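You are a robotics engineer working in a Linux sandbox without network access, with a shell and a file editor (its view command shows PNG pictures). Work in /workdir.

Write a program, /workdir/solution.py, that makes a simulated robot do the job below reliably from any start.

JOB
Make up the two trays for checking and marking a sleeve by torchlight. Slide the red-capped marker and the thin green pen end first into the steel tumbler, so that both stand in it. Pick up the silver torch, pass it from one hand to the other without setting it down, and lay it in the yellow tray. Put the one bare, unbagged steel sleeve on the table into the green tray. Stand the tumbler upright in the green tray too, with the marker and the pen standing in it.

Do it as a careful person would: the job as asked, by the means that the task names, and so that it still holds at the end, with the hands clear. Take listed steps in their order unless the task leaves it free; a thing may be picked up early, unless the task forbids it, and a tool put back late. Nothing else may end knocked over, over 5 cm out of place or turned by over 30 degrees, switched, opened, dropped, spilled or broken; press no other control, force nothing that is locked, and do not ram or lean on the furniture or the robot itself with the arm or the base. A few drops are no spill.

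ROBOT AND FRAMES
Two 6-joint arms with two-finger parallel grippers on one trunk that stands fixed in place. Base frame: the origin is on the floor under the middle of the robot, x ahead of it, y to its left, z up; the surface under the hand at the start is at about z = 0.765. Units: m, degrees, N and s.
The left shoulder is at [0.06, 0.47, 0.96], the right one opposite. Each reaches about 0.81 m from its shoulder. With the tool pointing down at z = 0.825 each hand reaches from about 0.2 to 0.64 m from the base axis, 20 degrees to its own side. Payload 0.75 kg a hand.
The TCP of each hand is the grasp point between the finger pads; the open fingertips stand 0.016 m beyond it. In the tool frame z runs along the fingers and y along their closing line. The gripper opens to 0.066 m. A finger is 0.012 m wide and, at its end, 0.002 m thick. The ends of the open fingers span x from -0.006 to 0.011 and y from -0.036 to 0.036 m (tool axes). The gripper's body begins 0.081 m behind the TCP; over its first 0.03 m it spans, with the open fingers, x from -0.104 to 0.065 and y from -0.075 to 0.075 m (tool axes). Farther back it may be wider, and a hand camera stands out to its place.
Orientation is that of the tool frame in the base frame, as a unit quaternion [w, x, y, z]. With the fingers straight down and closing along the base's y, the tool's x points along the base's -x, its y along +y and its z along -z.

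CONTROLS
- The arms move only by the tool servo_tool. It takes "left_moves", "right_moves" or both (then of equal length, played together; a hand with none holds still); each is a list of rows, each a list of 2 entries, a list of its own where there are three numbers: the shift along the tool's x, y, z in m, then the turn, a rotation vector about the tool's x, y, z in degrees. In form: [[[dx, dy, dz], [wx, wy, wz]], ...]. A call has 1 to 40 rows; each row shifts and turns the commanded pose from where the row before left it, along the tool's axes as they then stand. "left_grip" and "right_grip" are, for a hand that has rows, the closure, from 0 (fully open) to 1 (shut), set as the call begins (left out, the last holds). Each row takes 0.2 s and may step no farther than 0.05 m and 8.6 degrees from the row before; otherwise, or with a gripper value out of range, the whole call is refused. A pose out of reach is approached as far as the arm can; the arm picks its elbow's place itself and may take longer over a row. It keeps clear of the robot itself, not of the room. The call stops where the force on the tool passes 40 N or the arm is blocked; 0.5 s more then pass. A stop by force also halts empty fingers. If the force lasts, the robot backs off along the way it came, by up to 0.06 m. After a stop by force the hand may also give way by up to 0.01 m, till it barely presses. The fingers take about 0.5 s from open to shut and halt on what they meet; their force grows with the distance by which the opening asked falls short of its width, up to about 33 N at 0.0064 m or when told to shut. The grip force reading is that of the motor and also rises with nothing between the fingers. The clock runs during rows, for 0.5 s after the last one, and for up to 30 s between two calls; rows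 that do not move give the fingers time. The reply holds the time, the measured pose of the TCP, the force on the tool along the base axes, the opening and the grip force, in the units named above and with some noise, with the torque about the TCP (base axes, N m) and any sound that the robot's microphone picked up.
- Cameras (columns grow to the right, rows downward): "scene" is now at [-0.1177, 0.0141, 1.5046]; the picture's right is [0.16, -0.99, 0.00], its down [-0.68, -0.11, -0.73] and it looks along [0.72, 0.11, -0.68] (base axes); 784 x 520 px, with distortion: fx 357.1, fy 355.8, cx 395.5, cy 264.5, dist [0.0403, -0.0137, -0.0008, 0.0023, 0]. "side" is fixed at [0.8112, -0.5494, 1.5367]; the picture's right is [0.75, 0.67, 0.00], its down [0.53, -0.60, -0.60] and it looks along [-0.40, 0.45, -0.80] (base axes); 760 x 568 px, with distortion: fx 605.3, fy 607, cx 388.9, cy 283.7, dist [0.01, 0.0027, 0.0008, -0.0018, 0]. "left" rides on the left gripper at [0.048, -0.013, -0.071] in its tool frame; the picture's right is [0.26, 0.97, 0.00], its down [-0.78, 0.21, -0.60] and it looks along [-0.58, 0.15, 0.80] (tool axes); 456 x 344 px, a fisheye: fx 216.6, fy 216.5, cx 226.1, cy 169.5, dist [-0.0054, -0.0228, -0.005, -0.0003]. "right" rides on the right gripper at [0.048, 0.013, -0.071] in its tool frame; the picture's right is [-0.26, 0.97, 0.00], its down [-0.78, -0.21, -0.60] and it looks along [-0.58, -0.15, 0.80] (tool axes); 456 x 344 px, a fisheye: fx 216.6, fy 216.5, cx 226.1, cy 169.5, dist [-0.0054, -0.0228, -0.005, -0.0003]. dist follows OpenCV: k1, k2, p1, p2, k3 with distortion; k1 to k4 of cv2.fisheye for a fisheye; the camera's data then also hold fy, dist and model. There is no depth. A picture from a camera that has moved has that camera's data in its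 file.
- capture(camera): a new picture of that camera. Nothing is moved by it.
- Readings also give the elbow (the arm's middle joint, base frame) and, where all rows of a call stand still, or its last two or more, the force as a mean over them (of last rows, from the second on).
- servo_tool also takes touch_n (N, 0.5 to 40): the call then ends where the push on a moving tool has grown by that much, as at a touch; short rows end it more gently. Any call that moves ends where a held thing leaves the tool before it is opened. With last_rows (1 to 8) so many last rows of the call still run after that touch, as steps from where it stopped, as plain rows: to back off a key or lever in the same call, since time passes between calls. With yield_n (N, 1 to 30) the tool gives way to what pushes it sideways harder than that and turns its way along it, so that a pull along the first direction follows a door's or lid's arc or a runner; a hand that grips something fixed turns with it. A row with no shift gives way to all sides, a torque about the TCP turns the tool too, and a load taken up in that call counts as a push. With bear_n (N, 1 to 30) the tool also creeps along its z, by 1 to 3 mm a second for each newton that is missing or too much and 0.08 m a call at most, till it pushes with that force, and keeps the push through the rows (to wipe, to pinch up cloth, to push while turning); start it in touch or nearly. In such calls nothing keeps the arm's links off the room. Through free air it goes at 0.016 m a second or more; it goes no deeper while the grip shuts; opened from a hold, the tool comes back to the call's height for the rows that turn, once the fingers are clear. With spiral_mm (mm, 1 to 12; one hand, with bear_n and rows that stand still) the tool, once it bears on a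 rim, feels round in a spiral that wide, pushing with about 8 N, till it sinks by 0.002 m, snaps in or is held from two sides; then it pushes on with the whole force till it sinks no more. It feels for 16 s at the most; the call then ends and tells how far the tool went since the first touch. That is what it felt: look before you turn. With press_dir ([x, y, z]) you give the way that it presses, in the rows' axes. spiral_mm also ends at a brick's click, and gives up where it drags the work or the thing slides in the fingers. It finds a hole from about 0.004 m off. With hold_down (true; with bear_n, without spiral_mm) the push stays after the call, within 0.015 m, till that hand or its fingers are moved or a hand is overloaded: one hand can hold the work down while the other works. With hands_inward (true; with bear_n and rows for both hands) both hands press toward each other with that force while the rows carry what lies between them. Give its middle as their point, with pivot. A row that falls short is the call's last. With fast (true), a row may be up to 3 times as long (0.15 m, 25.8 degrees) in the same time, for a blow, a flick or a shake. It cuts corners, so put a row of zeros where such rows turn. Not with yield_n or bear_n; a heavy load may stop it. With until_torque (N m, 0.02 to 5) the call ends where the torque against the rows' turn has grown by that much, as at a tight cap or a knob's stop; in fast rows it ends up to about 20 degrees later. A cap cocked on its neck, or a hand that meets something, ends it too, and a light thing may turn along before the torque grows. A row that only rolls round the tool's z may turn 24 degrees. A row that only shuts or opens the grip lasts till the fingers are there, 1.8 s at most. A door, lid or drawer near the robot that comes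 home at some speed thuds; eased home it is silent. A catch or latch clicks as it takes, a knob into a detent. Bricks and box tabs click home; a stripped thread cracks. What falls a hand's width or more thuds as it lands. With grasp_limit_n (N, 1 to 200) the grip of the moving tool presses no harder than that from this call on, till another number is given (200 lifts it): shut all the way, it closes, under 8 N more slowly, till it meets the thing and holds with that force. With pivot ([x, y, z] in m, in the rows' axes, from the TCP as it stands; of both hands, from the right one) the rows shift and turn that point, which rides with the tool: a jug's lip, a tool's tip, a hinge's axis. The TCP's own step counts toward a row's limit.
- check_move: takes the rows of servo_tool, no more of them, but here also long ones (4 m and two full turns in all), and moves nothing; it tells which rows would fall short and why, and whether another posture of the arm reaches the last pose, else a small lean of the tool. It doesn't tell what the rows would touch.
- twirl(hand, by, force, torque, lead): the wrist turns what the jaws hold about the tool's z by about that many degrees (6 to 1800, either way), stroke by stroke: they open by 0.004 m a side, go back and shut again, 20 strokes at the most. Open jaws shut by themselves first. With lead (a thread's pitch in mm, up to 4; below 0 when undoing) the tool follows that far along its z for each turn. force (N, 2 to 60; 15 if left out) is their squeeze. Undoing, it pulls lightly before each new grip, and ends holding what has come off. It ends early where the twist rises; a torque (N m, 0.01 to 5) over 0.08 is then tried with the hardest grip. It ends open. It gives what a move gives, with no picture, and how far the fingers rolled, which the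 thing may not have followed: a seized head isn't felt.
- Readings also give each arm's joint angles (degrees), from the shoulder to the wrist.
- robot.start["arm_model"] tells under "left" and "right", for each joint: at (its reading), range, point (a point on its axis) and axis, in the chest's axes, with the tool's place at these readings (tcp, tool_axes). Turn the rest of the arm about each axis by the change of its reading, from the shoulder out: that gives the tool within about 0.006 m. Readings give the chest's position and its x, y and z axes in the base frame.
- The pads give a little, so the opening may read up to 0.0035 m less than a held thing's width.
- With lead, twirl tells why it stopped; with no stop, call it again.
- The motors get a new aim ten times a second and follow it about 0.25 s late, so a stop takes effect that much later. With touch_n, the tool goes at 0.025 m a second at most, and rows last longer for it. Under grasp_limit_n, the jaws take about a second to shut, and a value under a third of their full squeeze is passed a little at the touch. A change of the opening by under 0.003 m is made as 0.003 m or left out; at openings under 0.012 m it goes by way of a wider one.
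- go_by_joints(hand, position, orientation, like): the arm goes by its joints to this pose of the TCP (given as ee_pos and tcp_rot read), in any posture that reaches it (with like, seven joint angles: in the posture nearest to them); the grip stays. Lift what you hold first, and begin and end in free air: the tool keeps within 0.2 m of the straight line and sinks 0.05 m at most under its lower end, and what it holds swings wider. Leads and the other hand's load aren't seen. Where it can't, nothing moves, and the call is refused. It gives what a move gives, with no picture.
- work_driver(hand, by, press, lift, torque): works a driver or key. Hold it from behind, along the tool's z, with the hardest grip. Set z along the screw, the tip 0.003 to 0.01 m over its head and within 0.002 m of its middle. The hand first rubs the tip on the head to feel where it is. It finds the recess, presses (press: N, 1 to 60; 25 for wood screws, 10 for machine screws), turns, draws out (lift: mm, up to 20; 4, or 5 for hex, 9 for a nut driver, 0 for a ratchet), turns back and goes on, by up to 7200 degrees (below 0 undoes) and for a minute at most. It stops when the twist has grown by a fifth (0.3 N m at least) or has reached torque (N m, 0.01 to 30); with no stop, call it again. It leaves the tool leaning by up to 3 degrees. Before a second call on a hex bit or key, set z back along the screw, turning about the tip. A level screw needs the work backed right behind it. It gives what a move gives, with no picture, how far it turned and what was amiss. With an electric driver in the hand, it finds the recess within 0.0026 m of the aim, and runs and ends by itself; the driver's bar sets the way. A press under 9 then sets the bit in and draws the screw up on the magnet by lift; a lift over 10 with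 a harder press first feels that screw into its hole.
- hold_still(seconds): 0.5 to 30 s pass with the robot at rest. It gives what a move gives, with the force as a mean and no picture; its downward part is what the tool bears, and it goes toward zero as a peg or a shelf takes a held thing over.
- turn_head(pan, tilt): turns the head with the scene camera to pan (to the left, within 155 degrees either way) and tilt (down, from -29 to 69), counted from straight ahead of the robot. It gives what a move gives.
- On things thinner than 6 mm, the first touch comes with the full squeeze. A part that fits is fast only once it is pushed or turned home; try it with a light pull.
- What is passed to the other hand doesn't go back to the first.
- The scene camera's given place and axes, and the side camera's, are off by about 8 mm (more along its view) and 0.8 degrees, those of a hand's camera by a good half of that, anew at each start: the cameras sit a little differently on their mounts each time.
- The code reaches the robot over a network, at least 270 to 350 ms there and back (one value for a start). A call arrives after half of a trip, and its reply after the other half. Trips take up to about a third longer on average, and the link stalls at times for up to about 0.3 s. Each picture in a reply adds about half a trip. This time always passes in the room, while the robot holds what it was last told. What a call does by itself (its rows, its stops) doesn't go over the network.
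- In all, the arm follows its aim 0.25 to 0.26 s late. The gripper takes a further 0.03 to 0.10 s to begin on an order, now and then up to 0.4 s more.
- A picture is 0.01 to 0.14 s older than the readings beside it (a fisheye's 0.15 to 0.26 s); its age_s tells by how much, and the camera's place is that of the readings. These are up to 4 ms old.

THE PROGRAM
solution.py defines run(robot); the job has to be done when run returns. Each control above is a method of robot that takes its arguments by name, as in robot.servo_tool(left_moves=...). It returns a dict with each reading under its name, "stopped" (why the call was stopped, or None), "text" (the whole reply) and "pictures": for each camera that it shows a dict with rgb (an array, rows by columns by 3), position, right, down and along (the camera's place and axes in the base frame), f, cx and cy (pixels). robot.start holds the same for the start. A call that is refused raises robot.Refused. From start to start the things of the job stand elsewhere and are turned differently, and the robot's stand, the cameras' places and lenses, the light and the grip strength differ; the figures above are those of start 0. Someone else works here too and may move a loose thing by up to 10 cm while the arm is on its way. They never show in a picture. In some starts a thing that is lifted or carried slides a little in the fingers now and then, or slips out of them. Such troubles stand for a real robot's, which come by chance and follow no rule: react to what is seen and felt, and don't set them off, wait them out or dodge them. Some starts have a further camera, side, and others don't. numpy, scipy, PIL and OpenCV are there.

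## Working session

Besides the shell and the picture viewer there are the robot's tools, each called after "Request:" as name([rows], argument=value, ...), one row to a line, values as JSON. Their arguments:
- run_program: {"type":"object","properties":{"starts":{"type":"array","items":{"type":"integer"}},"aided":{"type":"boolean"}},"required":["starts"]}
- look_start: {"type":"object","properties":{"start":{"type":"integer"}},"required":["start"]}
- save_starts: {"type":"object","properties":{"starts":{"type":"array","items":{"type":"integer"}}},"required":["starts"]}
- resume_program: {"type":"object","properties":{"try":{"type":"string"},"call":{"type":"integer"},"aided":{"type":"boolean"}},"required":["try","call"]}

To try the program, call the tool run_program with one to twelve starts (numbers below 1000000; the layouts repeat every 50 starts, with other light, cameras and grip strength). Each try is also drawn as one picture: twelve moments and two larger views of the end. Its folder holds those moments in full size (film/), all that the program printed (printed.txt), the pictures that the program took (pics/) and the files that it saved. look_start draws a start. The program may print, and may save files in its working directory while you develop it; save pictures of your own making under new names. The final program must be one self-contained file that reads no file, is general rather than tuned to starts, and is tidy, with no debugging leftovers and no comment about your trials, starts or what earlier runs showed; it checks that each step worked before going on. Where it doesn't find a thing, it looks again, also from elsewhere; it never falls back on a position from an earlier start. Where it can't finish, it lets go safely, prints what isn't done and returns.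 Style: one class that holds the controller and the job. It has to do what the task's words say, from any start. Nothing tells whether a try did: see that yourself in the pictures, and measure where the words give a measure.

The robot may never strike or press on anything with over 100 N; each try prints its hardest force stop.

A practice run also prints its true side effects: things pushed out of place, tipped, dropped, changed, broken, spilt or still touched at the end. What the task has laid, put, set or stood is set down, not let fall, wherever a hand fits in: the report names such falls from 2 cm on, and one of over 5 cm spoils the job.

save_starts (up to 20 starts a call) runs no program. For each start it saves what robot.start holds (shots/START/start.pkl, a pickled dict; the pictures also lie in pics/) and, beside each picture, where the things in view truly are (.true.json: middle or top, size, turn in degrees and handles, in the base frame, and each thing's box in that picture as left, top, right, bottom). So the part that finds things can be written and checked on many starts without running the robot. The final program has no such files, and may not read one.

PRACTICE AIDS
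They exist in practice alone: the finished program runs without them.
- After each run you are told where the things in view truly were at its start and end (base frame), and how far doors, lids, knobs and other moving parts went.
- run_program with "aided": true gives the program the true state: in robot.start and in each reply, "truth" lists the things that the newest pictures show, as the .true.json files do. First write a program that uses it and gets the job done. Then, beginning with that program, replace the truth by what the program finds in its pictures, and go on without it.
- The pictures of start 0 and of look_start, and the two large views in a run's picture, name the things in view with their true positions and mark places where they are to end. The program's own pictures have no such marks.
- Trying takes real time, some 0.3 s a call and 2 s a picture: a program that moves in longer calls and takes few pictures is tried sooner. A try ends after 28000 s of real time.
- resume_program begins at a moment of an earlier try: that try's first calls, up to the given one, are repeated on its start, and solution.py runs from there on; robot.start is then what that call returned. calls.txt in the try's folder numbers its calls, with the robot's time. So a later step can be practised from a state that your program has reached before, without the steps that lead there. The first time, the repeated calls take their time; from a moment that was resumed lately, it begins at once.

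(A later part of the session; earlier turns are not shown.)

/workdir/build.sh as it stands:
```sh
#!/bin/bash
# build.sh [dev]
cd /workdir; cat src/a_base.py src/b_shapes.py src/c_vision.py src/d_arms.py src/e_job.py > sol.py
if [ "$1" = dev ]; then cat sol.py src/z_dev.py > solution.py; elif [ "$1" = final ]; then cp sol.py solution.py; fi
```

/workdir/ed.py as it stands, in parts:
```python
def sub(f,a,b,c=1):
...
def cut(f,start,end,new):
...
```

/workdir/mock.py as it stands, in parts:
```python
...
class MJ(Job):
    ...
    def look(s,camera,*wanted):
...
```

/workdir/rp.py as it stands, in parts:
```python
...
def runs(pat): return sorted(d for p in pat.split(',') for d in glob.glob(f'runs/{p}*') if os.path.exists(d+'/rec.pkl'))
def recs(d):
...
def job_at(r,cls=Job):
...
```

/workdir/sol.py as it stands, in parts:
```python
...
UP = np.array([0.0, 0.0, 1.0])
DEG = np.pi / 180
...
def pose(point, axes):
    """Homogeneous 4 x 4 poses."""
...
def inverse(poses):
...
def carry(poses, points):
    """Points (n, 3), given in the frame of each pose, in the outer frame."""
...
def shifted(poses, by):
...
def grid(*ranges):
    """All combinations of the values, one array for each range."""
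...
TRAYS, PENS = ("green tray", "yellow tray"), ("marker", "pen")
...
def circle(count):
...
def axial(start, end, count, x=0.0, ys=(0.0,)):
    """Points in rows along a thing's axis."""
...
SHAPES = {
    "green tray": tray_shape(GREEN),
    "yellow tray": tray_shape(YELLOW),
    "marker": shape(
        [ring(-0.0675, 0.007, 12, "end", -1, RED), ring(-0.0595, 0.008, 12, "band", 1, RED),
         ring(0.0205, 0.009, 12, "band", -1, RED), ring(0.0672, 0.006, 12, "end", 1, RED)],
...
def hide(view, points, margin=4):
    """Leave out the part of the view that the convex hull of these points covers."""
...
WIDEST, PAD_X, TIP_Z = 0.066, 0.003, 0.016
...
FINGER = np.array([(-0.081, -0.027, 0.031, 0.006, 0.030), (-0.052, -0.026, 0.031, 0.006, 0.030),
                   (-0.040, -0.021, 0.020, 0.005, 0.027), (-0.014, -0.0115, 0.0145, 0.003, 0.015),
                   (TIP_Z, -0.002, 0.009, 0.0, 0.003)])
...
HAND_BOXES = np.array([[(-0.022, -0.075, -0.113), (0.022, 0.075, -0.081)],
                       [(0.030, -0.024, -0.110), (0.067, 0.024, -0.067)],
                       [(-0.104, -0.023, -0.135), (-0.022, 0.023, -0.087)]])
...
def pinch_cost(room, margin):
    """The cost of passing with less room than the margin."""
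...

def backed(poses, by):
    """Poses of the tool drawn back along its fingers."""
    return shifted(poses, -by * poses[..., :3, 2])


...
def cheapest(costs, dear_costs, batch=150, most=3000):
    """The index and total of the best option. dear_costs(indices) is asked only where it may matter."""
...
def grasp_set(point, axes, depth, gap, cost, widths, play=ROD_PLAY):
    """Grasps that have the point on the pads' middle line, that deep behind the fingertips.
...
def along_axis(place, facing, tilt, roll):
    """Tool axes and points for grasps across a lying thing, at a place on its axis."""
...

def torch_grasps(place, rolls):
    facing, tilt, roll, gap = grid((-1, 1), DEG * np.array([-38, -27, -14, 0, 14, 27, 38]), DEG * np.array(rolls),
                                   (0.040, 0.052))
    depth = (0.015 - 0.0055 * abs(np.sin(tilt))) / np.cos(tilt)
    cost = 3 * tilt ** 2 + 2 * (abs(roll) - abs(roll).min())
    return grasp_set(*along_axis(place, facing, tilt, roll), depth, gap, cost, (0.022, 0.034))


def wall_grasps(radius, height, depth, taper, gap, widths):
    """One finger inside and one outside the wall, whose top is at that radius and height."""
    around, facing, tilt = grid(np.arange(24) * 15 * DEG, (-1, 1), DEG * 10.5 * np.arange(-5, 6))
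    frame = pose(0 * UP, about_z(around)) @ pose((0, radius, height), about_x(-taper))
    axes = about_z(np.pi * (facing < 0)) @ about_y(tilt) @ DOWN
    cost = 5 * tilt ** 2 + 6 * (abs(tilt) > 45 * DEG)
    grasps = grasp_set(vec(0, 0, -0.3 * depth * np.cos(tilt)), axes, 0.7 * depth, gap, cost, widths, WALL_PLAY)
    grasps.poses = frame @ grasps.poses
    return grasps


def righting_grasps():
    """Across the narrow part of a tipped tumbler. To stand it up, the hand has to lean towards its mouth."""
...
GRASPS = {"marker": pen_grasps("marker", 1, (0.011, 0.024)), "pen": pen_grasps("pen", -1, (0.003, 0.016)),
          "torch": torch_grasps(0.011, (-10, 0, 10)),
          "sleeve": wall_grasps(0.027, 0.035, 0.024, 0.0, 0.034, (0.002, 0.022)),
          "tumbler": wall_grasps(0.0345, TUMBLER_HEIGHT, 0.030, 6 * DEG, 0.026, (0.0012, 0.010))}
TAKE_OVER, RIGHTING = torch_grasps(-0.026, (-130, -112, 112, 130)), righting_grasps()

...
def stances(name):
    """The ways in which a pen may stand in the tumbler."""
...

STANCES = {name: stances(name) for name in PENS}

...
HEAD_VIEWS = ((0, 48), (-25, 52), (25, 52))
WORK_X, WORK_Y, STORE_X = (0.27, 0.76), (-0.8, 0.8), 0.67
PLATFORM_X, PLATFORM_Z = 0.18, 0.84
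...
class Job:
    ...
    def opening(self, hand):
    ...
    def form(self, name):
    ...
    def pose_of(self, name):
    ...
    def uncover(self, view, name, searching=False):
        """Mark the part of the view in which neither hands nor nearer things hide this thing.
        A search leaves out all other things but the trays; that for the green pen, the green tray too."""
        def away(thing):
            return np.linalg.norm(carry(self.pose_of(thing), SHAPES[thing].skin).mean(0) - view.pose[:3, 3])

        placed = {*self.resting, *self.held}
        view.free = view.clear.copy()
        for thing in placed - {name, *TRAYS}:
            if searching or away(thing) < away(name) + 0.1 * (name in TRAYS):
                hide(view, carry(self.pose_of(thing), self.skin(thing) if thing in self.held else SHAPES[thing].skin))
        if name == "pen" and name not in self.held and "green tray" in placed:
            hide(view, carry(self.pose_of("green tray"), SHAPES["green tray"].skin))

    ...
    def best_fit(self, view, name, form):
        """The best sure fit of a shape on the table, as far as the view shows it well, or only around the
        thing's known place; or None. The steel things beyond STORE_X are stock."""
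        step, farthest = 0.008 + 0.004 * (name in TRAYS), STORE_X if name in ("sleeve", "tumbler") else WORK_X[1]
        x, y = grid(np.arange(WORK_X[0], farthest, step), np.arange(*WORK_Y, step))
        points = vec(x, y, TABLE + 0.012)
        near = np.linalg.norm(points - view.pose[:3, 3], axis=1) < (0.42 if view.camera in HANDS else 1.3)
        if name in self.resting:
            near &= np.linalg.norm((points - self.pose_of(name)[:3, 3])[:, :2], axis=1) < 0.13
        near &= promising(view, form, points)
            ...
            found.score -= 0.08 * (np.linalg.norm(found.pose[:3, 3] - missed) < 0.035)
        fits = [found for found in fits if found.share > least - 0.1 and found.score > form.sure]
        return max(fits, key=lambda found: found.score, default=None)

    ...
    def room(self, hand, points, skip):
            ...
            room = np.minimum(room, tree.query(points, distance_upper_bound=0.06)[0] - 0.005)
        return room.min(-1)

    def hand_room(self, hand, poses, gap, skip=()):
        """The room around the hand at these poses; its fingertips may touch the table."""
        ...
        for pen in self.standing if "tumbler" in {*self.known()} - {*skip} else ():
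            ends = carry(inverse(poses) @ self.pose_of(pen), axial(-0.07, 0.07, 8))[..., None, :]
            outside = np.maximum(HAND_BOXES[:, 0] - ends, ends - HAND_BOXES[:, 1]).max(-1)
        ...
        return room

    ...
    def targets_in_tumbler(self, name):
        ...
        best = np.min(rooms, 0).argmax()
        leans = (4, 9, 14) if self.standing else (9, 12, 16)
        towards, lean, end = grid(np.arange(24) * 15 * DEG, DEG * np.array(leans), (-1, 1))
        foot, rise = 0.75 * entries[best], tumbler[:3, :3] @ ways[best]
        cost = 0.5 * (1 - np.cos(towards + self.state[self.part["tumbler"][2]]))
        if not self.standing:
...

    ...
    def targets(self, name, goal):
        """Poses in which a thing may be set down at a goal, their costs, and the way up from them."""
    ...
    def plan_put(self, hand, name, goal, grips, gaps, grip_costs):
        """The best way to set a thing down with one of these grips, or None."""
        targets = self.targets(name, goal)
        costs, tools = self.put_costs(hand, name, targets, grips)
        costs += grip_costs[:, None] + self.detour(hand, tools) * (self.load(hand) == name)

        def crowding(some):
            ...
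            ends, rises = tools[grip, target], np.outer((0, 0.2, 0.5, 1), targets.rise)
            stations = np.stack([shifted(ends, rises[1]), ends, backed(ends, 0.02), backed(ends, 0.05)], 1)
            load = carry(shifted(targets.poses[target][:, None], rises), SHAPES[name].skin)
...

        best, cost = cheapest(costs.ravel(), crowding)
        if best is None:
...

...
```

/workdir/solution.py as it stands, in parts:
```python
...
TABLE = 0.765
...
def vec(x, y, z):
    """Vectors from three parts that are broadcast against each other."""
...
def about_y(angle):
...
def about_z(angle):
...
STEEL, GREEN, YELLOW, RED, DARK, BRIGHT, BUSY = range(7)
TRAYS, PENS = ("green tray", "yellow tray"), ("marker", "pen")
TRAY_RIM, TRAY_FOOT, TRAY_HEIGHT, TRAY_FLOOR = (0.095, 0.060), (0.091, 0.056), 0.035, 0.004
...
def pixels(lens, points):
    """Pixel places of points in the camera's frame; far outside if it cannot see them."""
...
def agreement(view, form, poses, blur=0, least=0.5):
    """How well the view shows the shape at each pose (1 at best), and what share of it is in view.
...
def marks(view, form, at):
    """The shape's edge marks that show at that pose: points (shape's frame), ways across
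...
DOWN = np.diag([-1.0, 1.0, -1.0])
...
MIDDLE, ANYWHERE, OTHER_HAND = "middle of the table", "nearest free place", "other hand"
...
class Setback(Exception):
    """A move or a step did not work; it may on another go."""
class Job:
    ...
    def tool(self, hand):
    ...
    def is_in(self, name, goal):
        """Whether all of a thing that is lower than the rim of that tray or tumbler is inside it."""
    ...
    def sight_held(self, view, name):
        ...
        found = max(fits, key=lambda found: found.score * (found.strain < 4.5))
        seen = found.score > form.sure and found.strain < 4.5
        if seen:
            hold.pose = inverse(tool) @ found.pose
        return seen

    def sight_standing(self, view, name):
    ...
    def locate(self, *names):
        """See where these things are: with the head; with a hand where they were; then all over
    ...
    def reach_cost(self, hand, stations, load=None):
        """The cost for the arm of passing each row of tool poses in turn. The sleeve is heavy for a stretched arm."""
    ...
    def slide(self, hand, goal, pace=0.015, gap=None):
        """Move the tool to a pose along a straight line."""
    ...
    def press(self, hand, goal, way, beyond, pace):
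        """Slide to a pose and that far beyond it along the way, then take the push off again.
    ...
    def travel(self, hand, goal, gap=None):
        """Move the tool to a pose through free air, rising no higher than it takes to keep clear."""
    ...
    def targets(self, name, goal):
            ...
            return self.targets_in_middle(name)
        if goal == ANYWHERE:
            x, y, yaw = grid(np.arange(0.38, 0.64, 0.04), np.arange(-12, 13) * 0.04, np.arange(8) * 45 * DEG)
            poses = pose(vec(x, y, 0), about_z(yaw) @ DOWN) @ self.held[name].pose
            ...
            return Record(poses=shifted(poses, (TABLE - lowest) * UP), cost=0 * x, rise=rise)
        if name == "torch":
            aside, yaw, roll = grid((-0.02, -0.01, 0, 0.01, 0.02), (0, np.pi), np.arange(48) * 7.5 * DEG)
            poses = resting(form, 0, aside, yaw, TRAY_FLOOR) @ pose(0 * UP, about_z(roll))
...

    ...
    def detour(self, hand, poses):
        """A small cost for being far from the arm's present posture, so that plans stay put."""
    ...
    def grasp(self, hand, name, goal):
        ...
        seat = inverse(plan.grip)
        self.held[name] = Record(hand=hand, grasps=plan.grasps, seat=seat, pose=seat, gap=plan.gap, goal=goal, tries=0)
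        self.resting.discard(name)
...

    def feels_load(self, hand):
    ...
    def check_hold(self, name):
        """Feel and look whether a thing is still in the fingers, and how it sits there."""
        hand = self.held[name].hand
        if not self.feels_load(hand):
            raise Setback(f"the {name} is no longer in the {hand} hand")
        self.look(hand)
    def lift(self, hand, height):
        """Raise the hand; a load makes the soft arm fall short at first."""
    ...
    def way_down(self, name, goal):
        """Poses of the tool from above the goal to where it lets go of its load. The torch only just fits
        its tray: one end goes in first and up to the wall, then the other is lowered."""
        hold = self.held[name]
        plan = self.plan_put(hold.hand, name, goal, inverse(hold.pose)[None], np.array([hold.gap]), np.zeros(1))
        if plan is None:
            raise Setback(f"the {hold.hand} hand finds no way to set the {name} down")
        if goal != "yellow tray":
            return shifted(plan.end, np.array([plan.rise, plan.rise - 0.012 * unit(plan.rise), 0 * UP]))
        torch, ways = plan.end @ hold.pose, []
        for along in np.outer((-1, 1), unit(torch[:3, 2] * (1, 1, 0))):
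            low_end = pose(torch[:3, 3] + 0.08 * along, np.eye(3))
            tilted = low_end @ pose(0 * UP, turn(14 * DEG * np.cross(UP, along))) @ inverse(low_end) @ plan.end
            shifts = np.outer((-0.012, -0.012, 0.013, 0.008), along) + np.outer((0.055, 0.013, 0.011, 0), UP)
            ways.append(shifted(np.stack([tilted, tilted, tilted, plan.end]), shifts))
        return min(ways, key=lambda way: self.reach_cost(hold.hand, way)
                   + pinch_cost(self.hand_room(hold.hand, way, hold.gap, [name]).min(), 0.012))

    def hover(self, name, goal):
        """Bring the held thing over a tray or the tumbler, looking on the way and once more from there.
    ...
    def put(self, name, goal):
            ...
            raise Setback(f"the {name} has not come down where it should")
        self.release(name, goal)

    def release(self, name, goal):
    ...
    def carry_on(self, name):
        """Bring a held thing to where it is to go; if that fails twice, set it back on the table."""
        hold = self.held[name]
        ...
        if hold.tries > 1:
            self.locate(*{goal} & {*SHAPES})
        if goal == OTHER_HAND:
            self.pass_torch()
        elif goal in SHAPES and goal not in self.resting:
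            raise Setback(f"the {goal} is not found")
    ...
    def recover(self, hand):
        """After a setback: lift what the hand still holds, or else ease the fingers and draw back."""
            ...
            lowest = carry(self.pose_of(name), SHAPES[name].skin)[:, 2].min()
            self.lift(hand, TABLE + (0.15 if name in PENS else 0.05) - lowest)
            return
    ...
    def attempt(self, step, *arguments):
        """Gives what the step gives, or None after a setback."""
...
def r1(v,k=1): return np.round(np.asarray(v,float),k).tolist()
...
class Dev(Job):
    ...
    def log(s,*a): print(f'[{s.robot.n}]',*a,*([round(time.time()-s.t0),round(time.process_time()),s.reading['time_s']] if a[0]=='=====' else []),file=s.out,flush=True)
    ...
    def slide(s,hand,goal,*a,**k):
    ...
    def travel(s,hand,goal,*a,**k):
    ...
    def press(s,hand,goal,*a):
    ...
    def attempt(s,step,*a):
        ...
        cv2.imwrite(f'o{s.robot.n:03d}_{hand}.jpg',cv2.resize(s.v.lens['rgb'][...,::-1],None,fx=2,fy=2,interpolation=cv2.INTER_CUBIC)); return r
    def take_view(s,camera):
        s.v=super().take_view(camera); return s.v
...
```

```bash
cd /workdir && rm -rf src_old4 && cp -r src src_old4 && cat > p1.py <<'EOF'
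from ed import *
# exact distance of pen axes from the hand
sub('D','''def backed(poses, by):''','''def hand_distance(points, gap):
    """About how far rows of points, in the tool's frame, are from the hand with each row's opening."""
    x, y, z = np.moveaxis(points, -1, 0)
    x_from, x_to, y_from, y_to = (np.interp(z, FINGER[:, 0], column) for column in FINGER.T[1:])
    y = abs(y) - np.asarray(gap)[..., None] / 2
    fingers = np.max([x_from - x, x - x_to, y_from - y, y - y_to, z - TIP_Z], 0)
    boxes = np.maximum(HAND_BOXES[:, 0] - points[..., None, :], points[..., None, :] - HAND_BOXES[:, 1]).max(-1)
    return np.minimum(fingers, boxes.min(-1)).min(-1)


def backed(poses, by):''')
cut('J','''            ends = carry(inverse(poses) @ self.pose_of(pen), axial(-0.07, 0.07, 8))[..., None, :]''','''        return room

    def passing_cost''','''            axis = carry(inverse(poses) @ self.pose_of(pen), axial(-0.07, 0.07, 13))
            room = np.minimum(room, hand_distance(axis, gap) - 0.004)
''')
cut('J','''            stations = np.stack([shifted(ends, rises[1]), ends, backed(ends, 0.02), backed(ends, 0.05)], 1)''','''        best, cost = cheapest(costs.ravel(), crowding)''','''            coming = np.stack([shifted(ends, rises[1]), ends], 1)
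            leaving = np.stack([backed(ends, by) for by in (0, 0.02, 0.05)], 1)
            load = carry(shifted(targets.poses[target][:, None], rises), SHAPES[name].skin)
            return (pinch_cost(self.hand_room(hand, coming, shut, [name]).min(1), 0.022 if goal == "tumbler" else 0.008)
                    + pinch_cost(self.hand_room(hand, leaving, gaps[grip][:, None], [name]).min(1), 0.012)
                    + pinch_cost(self.room(hand, load, [name]).min(1) + 0.002, 0.012))

''')
sub('J','''        targets = self.targets(name, goal)
        costs, tools = self.put_costs''','''        targets, shut = self.targets(name, goal), np.mean(GRASPS[name].widths)
        costs, tools = self.put_costs''')
# torch grasps nearer to its balance
cut('D','def torch_grasps(place, rolls):','def wall_grasps','''def torch_grasps(places, rolls, gaps):
    """Across the shaft, best near the neck, where the torch is in balance."""
    place, facing, tilt, roll, gap = grid(places, (-1, 1), DEG * np.array([-38, -27, -14, 0, 14, 27, 38]),
                                          DEG * np.array(rolls), gaps)
    depth = (0.015 - 0.0055 * abs(np.sin(tilt))) / np.cos(tilt)
    cost = 3 * tilt ** 2 + 2 * (abs(roll) - abs(roll).min()) + 200 * (place.max() - place)
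    return grasp_set(*along_axis(place, facing, tilt, roll), depth, gap, cost, (0.022, 0.034))


''')
sub('D','torch_grasps(0.011, (-10, 0, 10))','torch_grasps([0.014], (-10, 0, 10), (0.040, 0.052))')
sub('D','''TAKE_OVER, RIGHTING = torch_grasps(-0.026, (-130, -112, 112, 130)), righting_grasps()''','''TAKE_OVER, RIGHTING = torch_grasps((-0.016, -0.023), (-130, -112, 112, 130), [0.042]), righting_grasps()''')
# cone above the tumbler, table edge
sub('J','''        if name == "pen" and name not in self.held and "green tray" in placed:''','''        if searching and name in self.standing:
            hide(view, carry(self.pose_of("tumbler"), np.vstack([0.06 * circle(12) + z * UP for z in (0.1, 0.145)])))
        if name == "pen" and name not in self.held and "green tray" in placed:''')
sub('J','WORK_X, WORK_Y, STORE_X = (0.27, 0.76)','WORK_X, WORK_Y, STORE_X = (0.285, 0.76)')
sub('J','''        fits = [found for found in fits if found.share > least - 0.1 and found.score > form.sure]''','''        fits = [found for found in fits
                if found.share > least - 0.1 and found.score > form.sure and found.pose[0, 3] > WORK_X[0]]''')
EOF
python p1.py && ./build.sh && cat > t2.py <<'EOF'
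from rp import *
import re
for d in runs(sys.argv[1]):
    for r in recs(d):
        b=pickle.loads(r['before'])
        if 'pen' not in b['held'] or 'tumbler' not in r['wanted'] or 'marker' not in r['at']: continue
        j=job_at(r); j.look(r['camera'],*r['wanted']); hold=j.held['pen']; h=hold.hand
        p=j.plan_put(h,'pen','tumbler',inverse(hold.pose)[None],np.array([hold.gap]),np.zeros(1))
        if p is None: print(d[5:],r['n'],None); continue
        ax=carry(inverse(p.end)@j.pose_of('marker'),axial(-.067,.067,30))
        print(d[5:],r['n'],h,'cost %.1f'%p.cost,'hand-marker %.0f'%(1000*hand_distance(ax,.01)-9),p.end[:3,2].round(1))
EOF
python t2.py 020; python mock.py "range(0,20)" | cut -c1-220
```

```text
020_start64 49 right cost 2.0 hand-marker 26 [ 0.2  0.9 -0.3]
020_start65 42 right cost 3.4 hand-marker 10 [ 0.3  1.  -0. ]
020_start66 43 right cost 9.9 hand-marker -6 [ 0.5  0.8 -0.1]
020_start66 52 right cost 11.0 hand-marker -7 [ 0.5  0.8 -0.1]
020_start66 54 right cost 5.7 hand-marker 11 [ 1.   0.2 -0. ]
020_start66 56 right cost 8.0 hand-marker -4 [ 0.5  0.8 -0.1]
020_start66 88 left cost 1.9 hand-marker 25 [ 0.2 -0.9 -0.2]
020_start67 39 right cost 4.2 hand-marker 6 [ 0.2  1.  -0.1]
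020_start68 39 left cost 2.7 hand-marker 13 [ 0.3 -0.9 -0.2]
020_start69 39 right cost 1.6 hand-marker 13 [ 0.   1.  -0.2]
020_start70 45 right cost 10.2 hand-marker 5 [ 1. -0. -0.]
020_start70 54 right cost 10.7 hand-marker 5 [ 1. -0. -0.]
020_start70 56 right cost 12.9 hand-marker -8 [ 0.3  1.  -0. ]
020_start70 88 left cost 3.6 hand-marker 14 [ 0.5 -0.9 -0. ]
020_start72 44 right cost 7.0 hand-marker -5 [ 0.5  0.9 -0.1]
020_start72 52 right cost 8.4 hand-marker -5 [ 0.5  0.9 -0.1]
020_start72 54 right cost 7.7 hand-marker -5 [ 0.5  0.9 -0.1]
020_start72 83 left cost 3.1 hand-marker 32 [ 0.  -1.  -0.3]
020_start73 57 right cost 5.7 hand-marker -3 [ 1.   0.  -0.2]
020_start73 65 right cost 3.8 hand-marker 9 [ 0.2  1.  -0.1]
020_start73 67 right cost 2.3 hand-marker 13 [-0.   1.  -0.1]
020_start74 39 right cost 7.9 hand-marker -7 [ 1.   0.3 -0.1]
020_start74 48 right cost 6.2 hand-marker 11 [ 0.3  1.  -0. ]
020_start74 50 right cost 5.7 hand-marker 11 [ 0.3  1.  -0.1]
020_start74 83 left cost 6.0 hand-marker -3 [ 1.  -0.3 -0.1]
020_start74 91 left cost 6.7 hand-marker 10 [ 0.3 -1.  -0.1]
020_start74 93 left cost 5.9 hand-marker -3 [ 1.  -0.3 -0.1]
020_start74 95 left cost 6.0 hand-marker 9 [ 0.3 -1.  -0.1]
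020_start75 46 left cost 3.6 hand-marker 10 [ 0.3 -1.  -0.1]
020_start75 54 left cost 3.5 hand-marker 12 [ 0.3 -1.  -0.1]
020_start75 56 left cost 2.0 hand-marker 13 [ 0.3 -0.9 -0.2]
020_start76 39 right cost 4.4 hand-marker 11 [ 0.2  1.  -0. ]
0 Rmar 3 | Rpen 4 | Ltor 0 | Rtor 4 h19 | Lsle 4 h59 | Rtum>M 12 | Ltum 2 h59 |  q 6 1 pen 7 tumbler r grasp<grasp 3/4
1 Rmar 7 | Rpen 2 | Ltor 0 | Rtor 4 h62 | Lsle 1 h99 | Ltum 2 h59 |  q 9 1 pen
2 Rmar>M 4 | Lmar 3 | Lpen 3 | Ltor 0 | Rtor 5 h140 | Lsle 2 h99 | Setback: neither hand can take the tumbler. | Setback: neither hand can take the tumbler. | Setback: neither hand can take the tumbler. | Setback: neithe
3 Rmar 3 | Rpen 2 | Ltor 0 | Rtor 4 h141 | Lsle 4 h59 | Setback: neither hand can take the tumbler. | Setback: neither hand can take the tumbler. | Setback: neither hand can take the tumbler. | Setback: neither hand can 
4 Rmar 3 | Rpen 5 | Ltor 0 | Rtor 4 h44 | Lsle 1 h99 | Ltum 4 h59 |  q 8 2 tumbler
5 Rmar 5 | Rpen 7 | Ltor 0 | Rtor 5 h42 | Lsle 3 h99 | Ltum 5 h59 |  q 3 1 marker
6 Rmar 3 | Rpen 2 | Ltor 0 | Rtor 3 h41 | Lsle 1 h59 | Ltum 2 h59 |  q 11 1 marker
7 Rmar 4 | Rpen 3 | Ltor 1 | Rtor 3 h42 | Lsle 3 h99 | Setback: neither hand can take the tumbler. | Setback: neither hand can take the tumbler. | Setback: neither hand can take the tumbler. | Setback: neither hand can t
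8 Rmar 3 | Rpen 2 | Ltor 0 | Rtor 3 h41 | Lsle 2 h99 | Ltum 4 h55 |  q 7 2 pen
9 Rmar 5 | Rpen 5 | Ltor 0 | Rtor 4 h62 | Lsle 1 h50 | Ltum 1 h59 |  q 5 1 pen
10 Rmar 4 | Rpen 2 | Ltor 0 | Rtor 3 h41 | Lsle 4 h59 | Ltum 2 h59 |  q 10 1 pen
11 Rmar 3 | Lpen 2 | Ltor 0 | Rtor 3 h41 | Lsle 0 h89 | Ltum 6 h59 |  q 7 1 marker
12 Rmar 4 | Rpen 7 | Ltor 0 | Rtor 5 h69 | Lsle 1 h88 | Ltum 6 h57 |  q 5 1 pen
13 Rmar 4 | Rpen 6 | Ltor 0 | Rtor 3 h41 | Lsle 0 h88 | Ltum 3 h59 |  q 4 1 pen
14 Rmar 3 | Rpen 3 | Ltor 0 | Rtor 4 h44 | Lsle 1 h89 | Ltum 5 h57 |  q 7 2 tumbler
15 Rmar 5 | Rpen 4 | Ltor 0 | Rtor 3 h41 | Lsle 1 h99 | Ltum 4 h59 |  q 7 1 marker
16 Rmar 4 | Rpen 5 | Ltor 0 | Rtor 4 h44 | Lsle 2 h99 | Ltum 6 h57 |  q 7 1 marker
17 Rmar 4 | Rpen 6 | Ltor 0 | Rtor 4 h43 | Lsle 1 h99 | Ltum 4 h59 |  q 2 1 pen
18 Rmar 4 | Lpen 4 | Ltor 0 | Rtor 3 h41 | Lsle 1 h99 | Rtum>M 18 | Ltum 4 h59 |  q 6 2 tumbler
19 Rmar 3 | Rpen 2 | Ltor 0 | Rtor 4 h59 | Lsle 3 h99 | Ltum 5 h57 |  q 9 1 marker
```

```bash
cd /workdir && cat > p2.py <<'EOF'
from ed import *
cut('D','def hand_distance(points, gap):','def backed(poses, by):','''def body_distance(points):
    """About how far points, in the tool's frame, are from the body of the hand."""
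    points = points[..., None, :]
    return np.maximum(HAND_BOXES[:, 0] - points, points - HAND_BOXES[:, 1]).max(-1).min(-1)


def fingers_distance(points, gap):
    """About how far points, in the tool's frame, are from the fingers and what is between them."""
    x, y, z = np.moveaxis(points, -1, 0)
    x_from, x_to, _, y_to = (np.interp(z, FINGER[:, 0], column) for column in FINGER.T[1:])
    return np.max([x_from - x, x - x_to, abs(y) - gap / 2 - y_to, z - TIP_Z], 0)


''')
sub('J','''            axis = carry(inverse(poses) @ self.pose_of(pen), axial(-0.07, 0.07, 13))
            room = np.minimum(room, hand_distance(axis, gap) - 0.004)
''','''            room = np.minimum(room, body_distance(carry(inverse(poses) @ self.pose_of(pen), PEN_AXIS)).min(-1) - 0.004)
''')
cut('J','''            coming = np.stack([shifted(ends, rises[1]), ends], 1)''','''        best, cost = cheapest(costs.ravel(), crowding)''','''            stations = np.stack([shifted(ends, rises[1]), ends, backed(ends, 0.02), backed(ends, 0.05)], 1)
            load = carry(shifted(targets.poses[target][:, None], rises), SHAPES[name].skin)
            cost = (pinch_cost(self.hand_room(hand, stations, gaps[grip][:, None], [name]).min(1), 0.012)
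                    + pinch_cost(self.room(hand, load, [name]).min(1) + 0.002, 0.012))
            for pen in self.standing if goal == "tumbler" else ():
                axis = carry(inverse(stations[:, :2]) @ self.pose_of(pen), PEN_AXIS)
                cost += 3 * pinch_cost(fingers_distance(axis, 0.012).min((1, 2)) - 0.006, 0.022)
            return cost

''')
sub('J','''        targets, shut = self.targets(name, goal), np.mean(GRASPS[name].widths)
''','''        targets = self.targets(name, goal)
''')
sub('D','''STANCES = {name: stances(name) for name in PENS}''','''STANCES, PEN_AXIS = {name: stances(name) for name in PENS}, axial(-0.068, 0.068, 12)''')
sub('J','leans = (4, 9, 14) if self.standing','leans = (4, 9, 13, 17) if self.standing')
sub('J','cost = 0.5 * (1 - np.cos(towards + self.state[self.part["tumbler"][2]]))','cost = (0.3 if self.standing else 1.2) * (1 - np.cos(towards + self.state[self.part["tumbler"][2]]))')
EOF
python p2.py && ./build.sh && sed -i 's/hand_distance(ax,.01)/fingers_distance(ax,.01).min()/' t2.py && python t2.py 020; python mock.py "range(0,20)" | cut -c1-220
```

```text
020_start64 49 right cost 1.6 hand-marker 26 [ 0.2  0.9 -0.3]
020_start65 42 right cost 4.8 hand-marker 10 [ 0.3  1.  -0. ]
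020_start66 43 right cost 23.5 hand-marker -4 [ 1.   0.2 -0.1]
020_start66 52 right cost 22.4 hand-marker -1 [ 1.   0.2 -0.1]
020_start66 54 right cost 6.7 hand-marker 11 [ 1.   0.2 -0. ]
020_start66 56 right cost 22.9 hand-marker -4 [ 1.   0.2 -0.1]
020_start66 88 left cost 1.4 hand-marker 37 [ 0.2 -1.  -0.2]
020_start67 39 right cost 6.8 hand-marker 6 [ 0.2  1.  -0. ]
020_start68 39 left cost 2.7 hand-marker 19 [ 0.3 -0.9 -0.2]
020_start69 39 right cost 1.8 hand-marker 17 [ 0.   1.  -0.1]
020_start70 45 right cost 13.4 hand-marker 5 [ 1. -0. -0.]
020_start70 54 right cost 13.9 hand-marker 5 [ 1. -0. -0.]
020_start70 56 right cost 16.0 hand-marker 1 [ 1. -0. -0.]
020_start70 88 left cost 3.0 hand-marker 14 [ 0.5 -0.9 -0. ]
020_start72 44 right cost 15.6 hand-marker 3 [ 1.  0. -0.]
020_start72 52 right cost 15.3 hand-marker 3 [ 1.  0. -0.]
020_start72 54 right cost 15.0 hand-marker 3 [ 1. -0. -0.]
020_start72 83 left cost 2.6 hand-marker 32 [ 0.  -1.  -0.3]
020_start73 57 right cost 6.2 hand-marker 8 [ 0.2  1.  -0. ]
020_start73 65 right cost 5.9 hand-marker 11 [ 0.2  1.  -0. ]
020_start73 67 right cost 2.5 hand-marker 13 [ 0.3  1.  -0.1]
020_start74 39 right cost 10.7 hand-marker 7 [ 0.3  1.  -0. ]
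020_start74 48 right cost 7.3 hand-marker 11 [ 0.3  1.  -0. ]
020_start74 50 right cost 6.9 hand-marker 11 [ 0.3  1.  -0.1]
020_start74 83 left cost 8.5 hand-marker 10 [ 0.3 -1.  -0.1]
020_start74 91 left cost 8.4 hand-marker 10 [ 0.3 -1.  -0.1]
020_start74 93 left cost 8.5 hand-marker 10 [ 0.3 -1.  -0.1]
020_start74 95 left cost 7.6 hand-marker 9 [ 0.3 -1.  -0.1]
020_start75 46 left cost 3.6 hand-marker 18 [ 0.3 -1.  -0. ]
020_start75 54 left cost 4.3 hand-marker 20 [ 0.3 -1.  -0.1]
020_start75 56 left cost 1.6 hand-marker 17 [ 0.3 -1.  -0.1]
020_start76 39 right cost 5.1 hand-marker 11 [ 0.2  1.  -0. ]
0 Rmar 3 | Rpen 4 | Ltor 0 | Rtor 4 h19 | Lsle 4 h59 | Rtum>M 10 | Ltum 1 h55 |  q 6 1 pen
1 Rmar 7 | Rpen 3 | Ltor 0 | Rtor 4 h62 | Lsle 1 h99 | Ltum 2 h59 |  q 9 1 pen
2 Rmar>M 5 | Lmar 2 | Lpen 3 | Ltor 0 | Rtor 5 h140 | Lsle 2 h99 | Ltum 6 h56 |  q 10 1 marker
3 Rmar 2 | Rpen 3 | Ltor 0 | Rtor 4 h141 | Lsle 4 h59 | Rtum>M 8 | Ltum 1 h56 |  q 7 2 tumbler 4 torch r inspect<inspect 0/31
4 Rmar 3 | Rpen 5 | Ltor 0 | Rtor 4 h44 | Lsle 1 h99 | Ltum 3 h59 |  q 10 1 pen
5 Rmar 5 | Rpen>M 2 | Lpen 2 | Ltor 0 | Rtor 5 h42 | Lsle 3 h99 | Ltum 9 h59 |  q 8 1 marker
6 Rmar 2 | Rpen 3 | Ltor 0 | Rtor 3 h41 | Lsle 1 h59 | Ltum 1 h56 |  q 8 1 pen
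7 Rmar 3 | Rpen 4 | Ltor 1 | Rtor 3 h42 | Lsle 3 h99 | Rtum>M 9 | Ltum 0 h94 |  q 8 2 tumbler
8 Rmar 2 | Rpen 2 | Ltor 0 | Rtor 3 h41 | Lsle 2 h99 | Ltum 3 h59 |  q 7 2 pen
9 Rmar 4 | Rpen 6 | Ltor 0 | Rtor 4 h62 | Lsle 1 h50 | Ltum 2 h59 |  q 7 1 marker
10 Rmar 3 | Rpen 3 | Ltor 0 | Rtor 3 h41 | Lsle 4 h59 | Ltum 2 h59 |  q 10 1 pen
11 Rmar 2 | Lpen 2 | Ltor 0 | Rtor 3 h41 | Lsle 0 h89 | Ltum 3 h59 |  q 7 1 marker
12 Rmar 4 | Rpen 12 | Ltor 0 | Rtor 5 h69 | Lsle 1 h88 | Ltum 5 h57 |  q 7 1 marker
13 Rmar 3 | Rpen 7 | Ltor 0 | Rtor 3 h41 | Lsle 0 h88 | Ltum 1 h59 |  q 1 1 pen
14 Rmar 3 | Rpen 3 | Ltor 0 | Rtor 4 h44 | Lsle 1 h89 | Ltum 5 h59 |  q 6 1 pen
15 Rmar 4 | Lpen 3 | Ltor 0 | Rtor 3 h41 | Lsle 1 h99 | Ltum 5 h57 |  q 7 5 pen
16 Rmar 3 | Rpen 5 | Ltor 0 | Rtor 4 h44 | Lsle 2 h99 | Ltum 5 h57 |  q 7 1 marker
17 Rmar 3 | Rpen 7 | Ltor 0 | Rtor 4 h43 | Lsle 1 h99 | Ltum 3 h59 |  q 2 1 pen
18 Rmar 3 | Lpen 4 | Ltor 0 | Rtor 3 h41 | Lsle 1 h99 | Ltum 7 h59 |  q 7 1 marker
19 Rmar 2 | Rpen 2 | Ltor 0 | Rtor 4 h59 | Lsle 3 h99 | Ltum 7 h57 |  q 8 1 pen
```

```bash
cd /workdir && cat > p3.py <<'EOF'
from ed import *
sub('B','''TRAYS, PENS = ("green tray", "yellow tray"), ("marker", "pen")''','''TRAYS, PENS, RODS = ("green tray", "yellow tray"), ("marker", "pen"), ("marker", "pen", "torch")''')
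cut('J','''        if goal == ANYWHERE:
            x, y, yaw = grid(np.arange(0.38, 0.64''','''        if name == "torch":
            aside, yaw, roll''','')
sub('J','''        seen = found.score > form.sure and found.strain < 4.5
        if seen:
            hold.pose = inverse(tool) @ found.pose
        return seen
''','''        hold.seen = found.score > max(form.sure, 0.32 * (name == "torch")) and found.strain < 4.5
        if hold.seen:
            hold.pose = inverse(tool) @ found.pose
        return hold.seen

    def has_swung(self, name):
        """Look with the head whether a rod has swung about the pads, too far for the camera of its hand."""
        hold, view = self.held[name], self.take_view("scene")
        angle, x, y = grid(np.arange(-18, 18) * 10 * DEG, *[np.linspace(-0.012, 0.012, 7)] * 2)
        poses = pose(0 * UP, about_y(angle)) @ hold.seat
        aside = vec(x, y, 0) @ view.pose[:3, :3].T
        score, _ = agreement(view, SHAPES[name], shifted(self.tool(hold.hand) @ poses, aside), 1, 0.7)
        swung = score.max() > score[abs(angle) < 25 * DEG].max() + 0.05
        if swung:
            hold.pose = poses[score.argmax()]
        return swung
''')
sub('J','''        self.held[name] = Record(hand=hand, grasps=plan.grasps, seat=seat, pose=seat, gap=plan.gap, goal=goal, tries=0)''',
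'''        self.held[name] = Record(hand=hand, grasps=plan.grasps, gap=plan.gap, seat=seat, pose=seat, seen=True,
                                 goal=goal, tries=0)''')
sub('J','''    def hover(self, name, goal):''','''    def way_aside(self, name):
        """Poses of the tool, fingers down, that set its load on the nearest free place, however it sits in them.
        They follow an arc about the lowest point of a rod, so that one that hangs is drawn out flat."""
        hold = self.held[name]
        skin = carry(hold.pose, self.skin(name))
        aside, _, depth = skin[skin[:, 2].argmax()]
        depths = TIP_Z + max(depth - TIP_Z, 0) * (np.cos(np.linspace(0, np.pi / 2, 5)) if name in RODS else np.ones(1))
        asides = np.sign(aside) * np.sqrt(aside ** 2 + depths[0] ** 2 - depths ** 2)
        arc = pose(-vec(np.r_[aside, asides], 0, np.r_[depths[0] + 0.05, depths]), np.eye(3))
        x, y, yaw = grid(np.arange(0.36, 0.62, 0.03), np.arange(-15, 16) * 0.03, np.arange(8) * 45 * DEG)
        ways = pose(vec(x, y, TABLE), about_z(yaw) @ DOWN)[:, None] @ arc

        def crowding(some):
            load = np.concatenate([carry(ways[some], skin), carry(ways[some], axial(-0.01, 0, 2))], 2)
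            return (pinch_cost(self.hand_room(hold.hand, ways[some], hold.gap, [name]).min(1), 0.012)
                    + pinch_cost(self.room(hold.hand, load, [name]).min(1), 0.05))

        best, _ = cheapest(self.reach_cost(hold.hand, ways) + self.detour(hold.hand, ways[:, 0]), crowding)
        if best is None:
            raise Setback(f"the {hold.hand} hand finds no free place for the {name}")
        return ways[best]

    def hover(self, name, goal):''')
sub('J','''            load = np.concatenate([carry(ways[some], skin), carry(ways[some], axial(-0.01, 0, 2))], 2)
''','')
sub('J','pinch_cost(self.room(hold.hand, load, [name]).min(1), 0.05))','pinch_cost(self.room(hold.hand, carry(ways[some], skin), [name]).min(1), 0.05))')
cut('J','''        hand = self.held[name].hand
        if goal in SHAPES:
            way = self.hover(name, goal)''','''        self.release(name, goal)''','''        hold = self.held[name]
        if goal in SHAPES:
            way = self.hover(name, goal)
        else:
            way = self.way_aside(name) if goal == ANYWHERE else self.way_down(name, goal)
            self.travel(hold.hand, way[0])
        for station in way[1:-1]:
            self.slide(hold.hand, station, 0.012)
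        short = self.press(hold.hand, way[-1], -UP, 0.003 * (name not in PENS), 0.012)
        if goal != ANYWHERE and short > (0.03 if goal == "tumbler" and hold.tries > 1 else 0.015):
            raise Setback(f"the {name} met something on its way down")
        if not self.feels_load(hold.hand) or goal in SHAPES and not self.is_in(name, goal):
            raise Setback(f"the {name} has not come down where it should")
''')
sub('J','''            self.locate(*{goal} & {*SHAPES})
''','''            self.locate(*{goal} & {*SHAPES})
            if name in RODS and not hold.seen and self.has_swung(name):
                goal = ANYWHERE
''')
sub('J','self.lift(hand, TABLE + (0.15 if name in PENS else 0.05) - lowest)','self.lift(hand, TABLE + (0.15 if name in RODS else 0.05) - lowest)')
sub('J','''if that fails twice, set it back on the table."""''','''if that fails twice, or it hangs, set it back on the table."""''')
sub('Z','''    def take_view(s,camera):''','''    def has_swung(s,name):
        r=super().has_swung(name); v=s.v; at=s.pose_of(name); s.log('SWUNG?',name,r,r1(at[:3,2],2),r1(at[:3,3],3),s.robot.truth.get(name))
        im=cv2.resize(v.lens['rgb'][...,::-1],None,fx=2,fy=2,interpolation=cv2.INTER_CUBIC)
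        for u in pixels(v.lens,carry(inverse(v.pose)@at,marks(v,s.form(name),at)[0])): cv2.circle(im,tuple((((u+.5)*2-.5)*8).round().astype(int).tolist()),8,(255,0,255),-1,cv2.LINE_AA,3)
        cv2.imwrite(f'o{s.robot.n:03d}_scene.jpg',im); return r
    def take_view(s,camera):''')
EOF
python p3.py && cat > exp1.py <<'EOF'

RESUME=('020_start67',73)
def experiment(j):
    h=j.held['torch']; h.seen=True; h.tries=0
    j.reading=j.robot.hold_still(seconds=0.5)
    j.attempt(j.check_hold,'torch'); j.log('seen',h.seen); h.tries=1
    j.recover('right')
    for k in range(8):
        if 'torch' in j.checked: break
        j.attempt(j.advance,'torch')
    print(j.checked)
EOF
./build.sh dev; cat exp_tail.py exp1.py >> solution.py; sed -n 70,75p runs/020_start67/calls.txt
```

```text
70 198.1 s servo_tool
71 198.5 s capture
72 205.2 s servo_tool
73 205.5 s capture
74 210.7 s servo_tool
75 211.9 s servo_tool
```

Request:
resume_program(try="020_start67", call=72, aided=true)

```text
start 67: the program ran to its end; ended at 291 s after 39 calls; force stops 0; side effects: none; picture: runs/022_start67/film.png
truly, at the start (base frame, m): marker pen middle [0.422, -0.266, 0.774], turned -104.0 degrees; tumbler top [0.576, 0.059, 0.769], turned -108.0 degrees; pen middle [0.322, -0.18, 0.77], turned -72.0 degrees; torch middle [0.402, 0.212, 0.787], turned 78.0 degrees; yellow sample tray top [0.535, -0.178, 0.767], turned 83.0 degrees; bare steel sleeve middle [0.364, -0.01, 0.782], turned -36.0 degrees; green bore-ok tray top [0.55, 0.24, 0.767], turned 83.0 degrees; steel tumbler middle [0.576, 0.059, 0.814], turned -108.0 degrees; yellow sample tray middle [0.535, -0.178, 0.782], turned 83.0 degrees; green bore-ok tray middle [0.55, 0.24, 0.782], turned 83.0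 degrees
truly, at the end (base frame, m): marker pen middle [0.559, 0.05, 0.837], turned -177.0 degrees; tumbler top [0.576, 0.059, 0.769], turned -108.0 degrees; pen middle [0.575, 0.04, 0.836], turned 76.0 degrees; torch middle [0.536, -0.185, 0.788], turned 80.0 degrees; yellow sample tray top [0.534, -0.183, 0.767], turned 83.0 degrees; bare steel sleeve middle [0.364, -0.01, 0.782], turned -36.0 degrees; green bore-ok tray top [0.55, 0.24, 0.767], turned 83.0 degrees; steel tumbler middle [0.576, 0.059, 0.814], turned -108.0 degrees; green water bottle middle [0.5, -0.72, 0.891], turned 90.0 degrees
Setback: the right hand was stopped in row 7 (right hand): the held thing left the tool; the commanded pose is now the measured one.
{'torch', 'marker', 'pen'}
```

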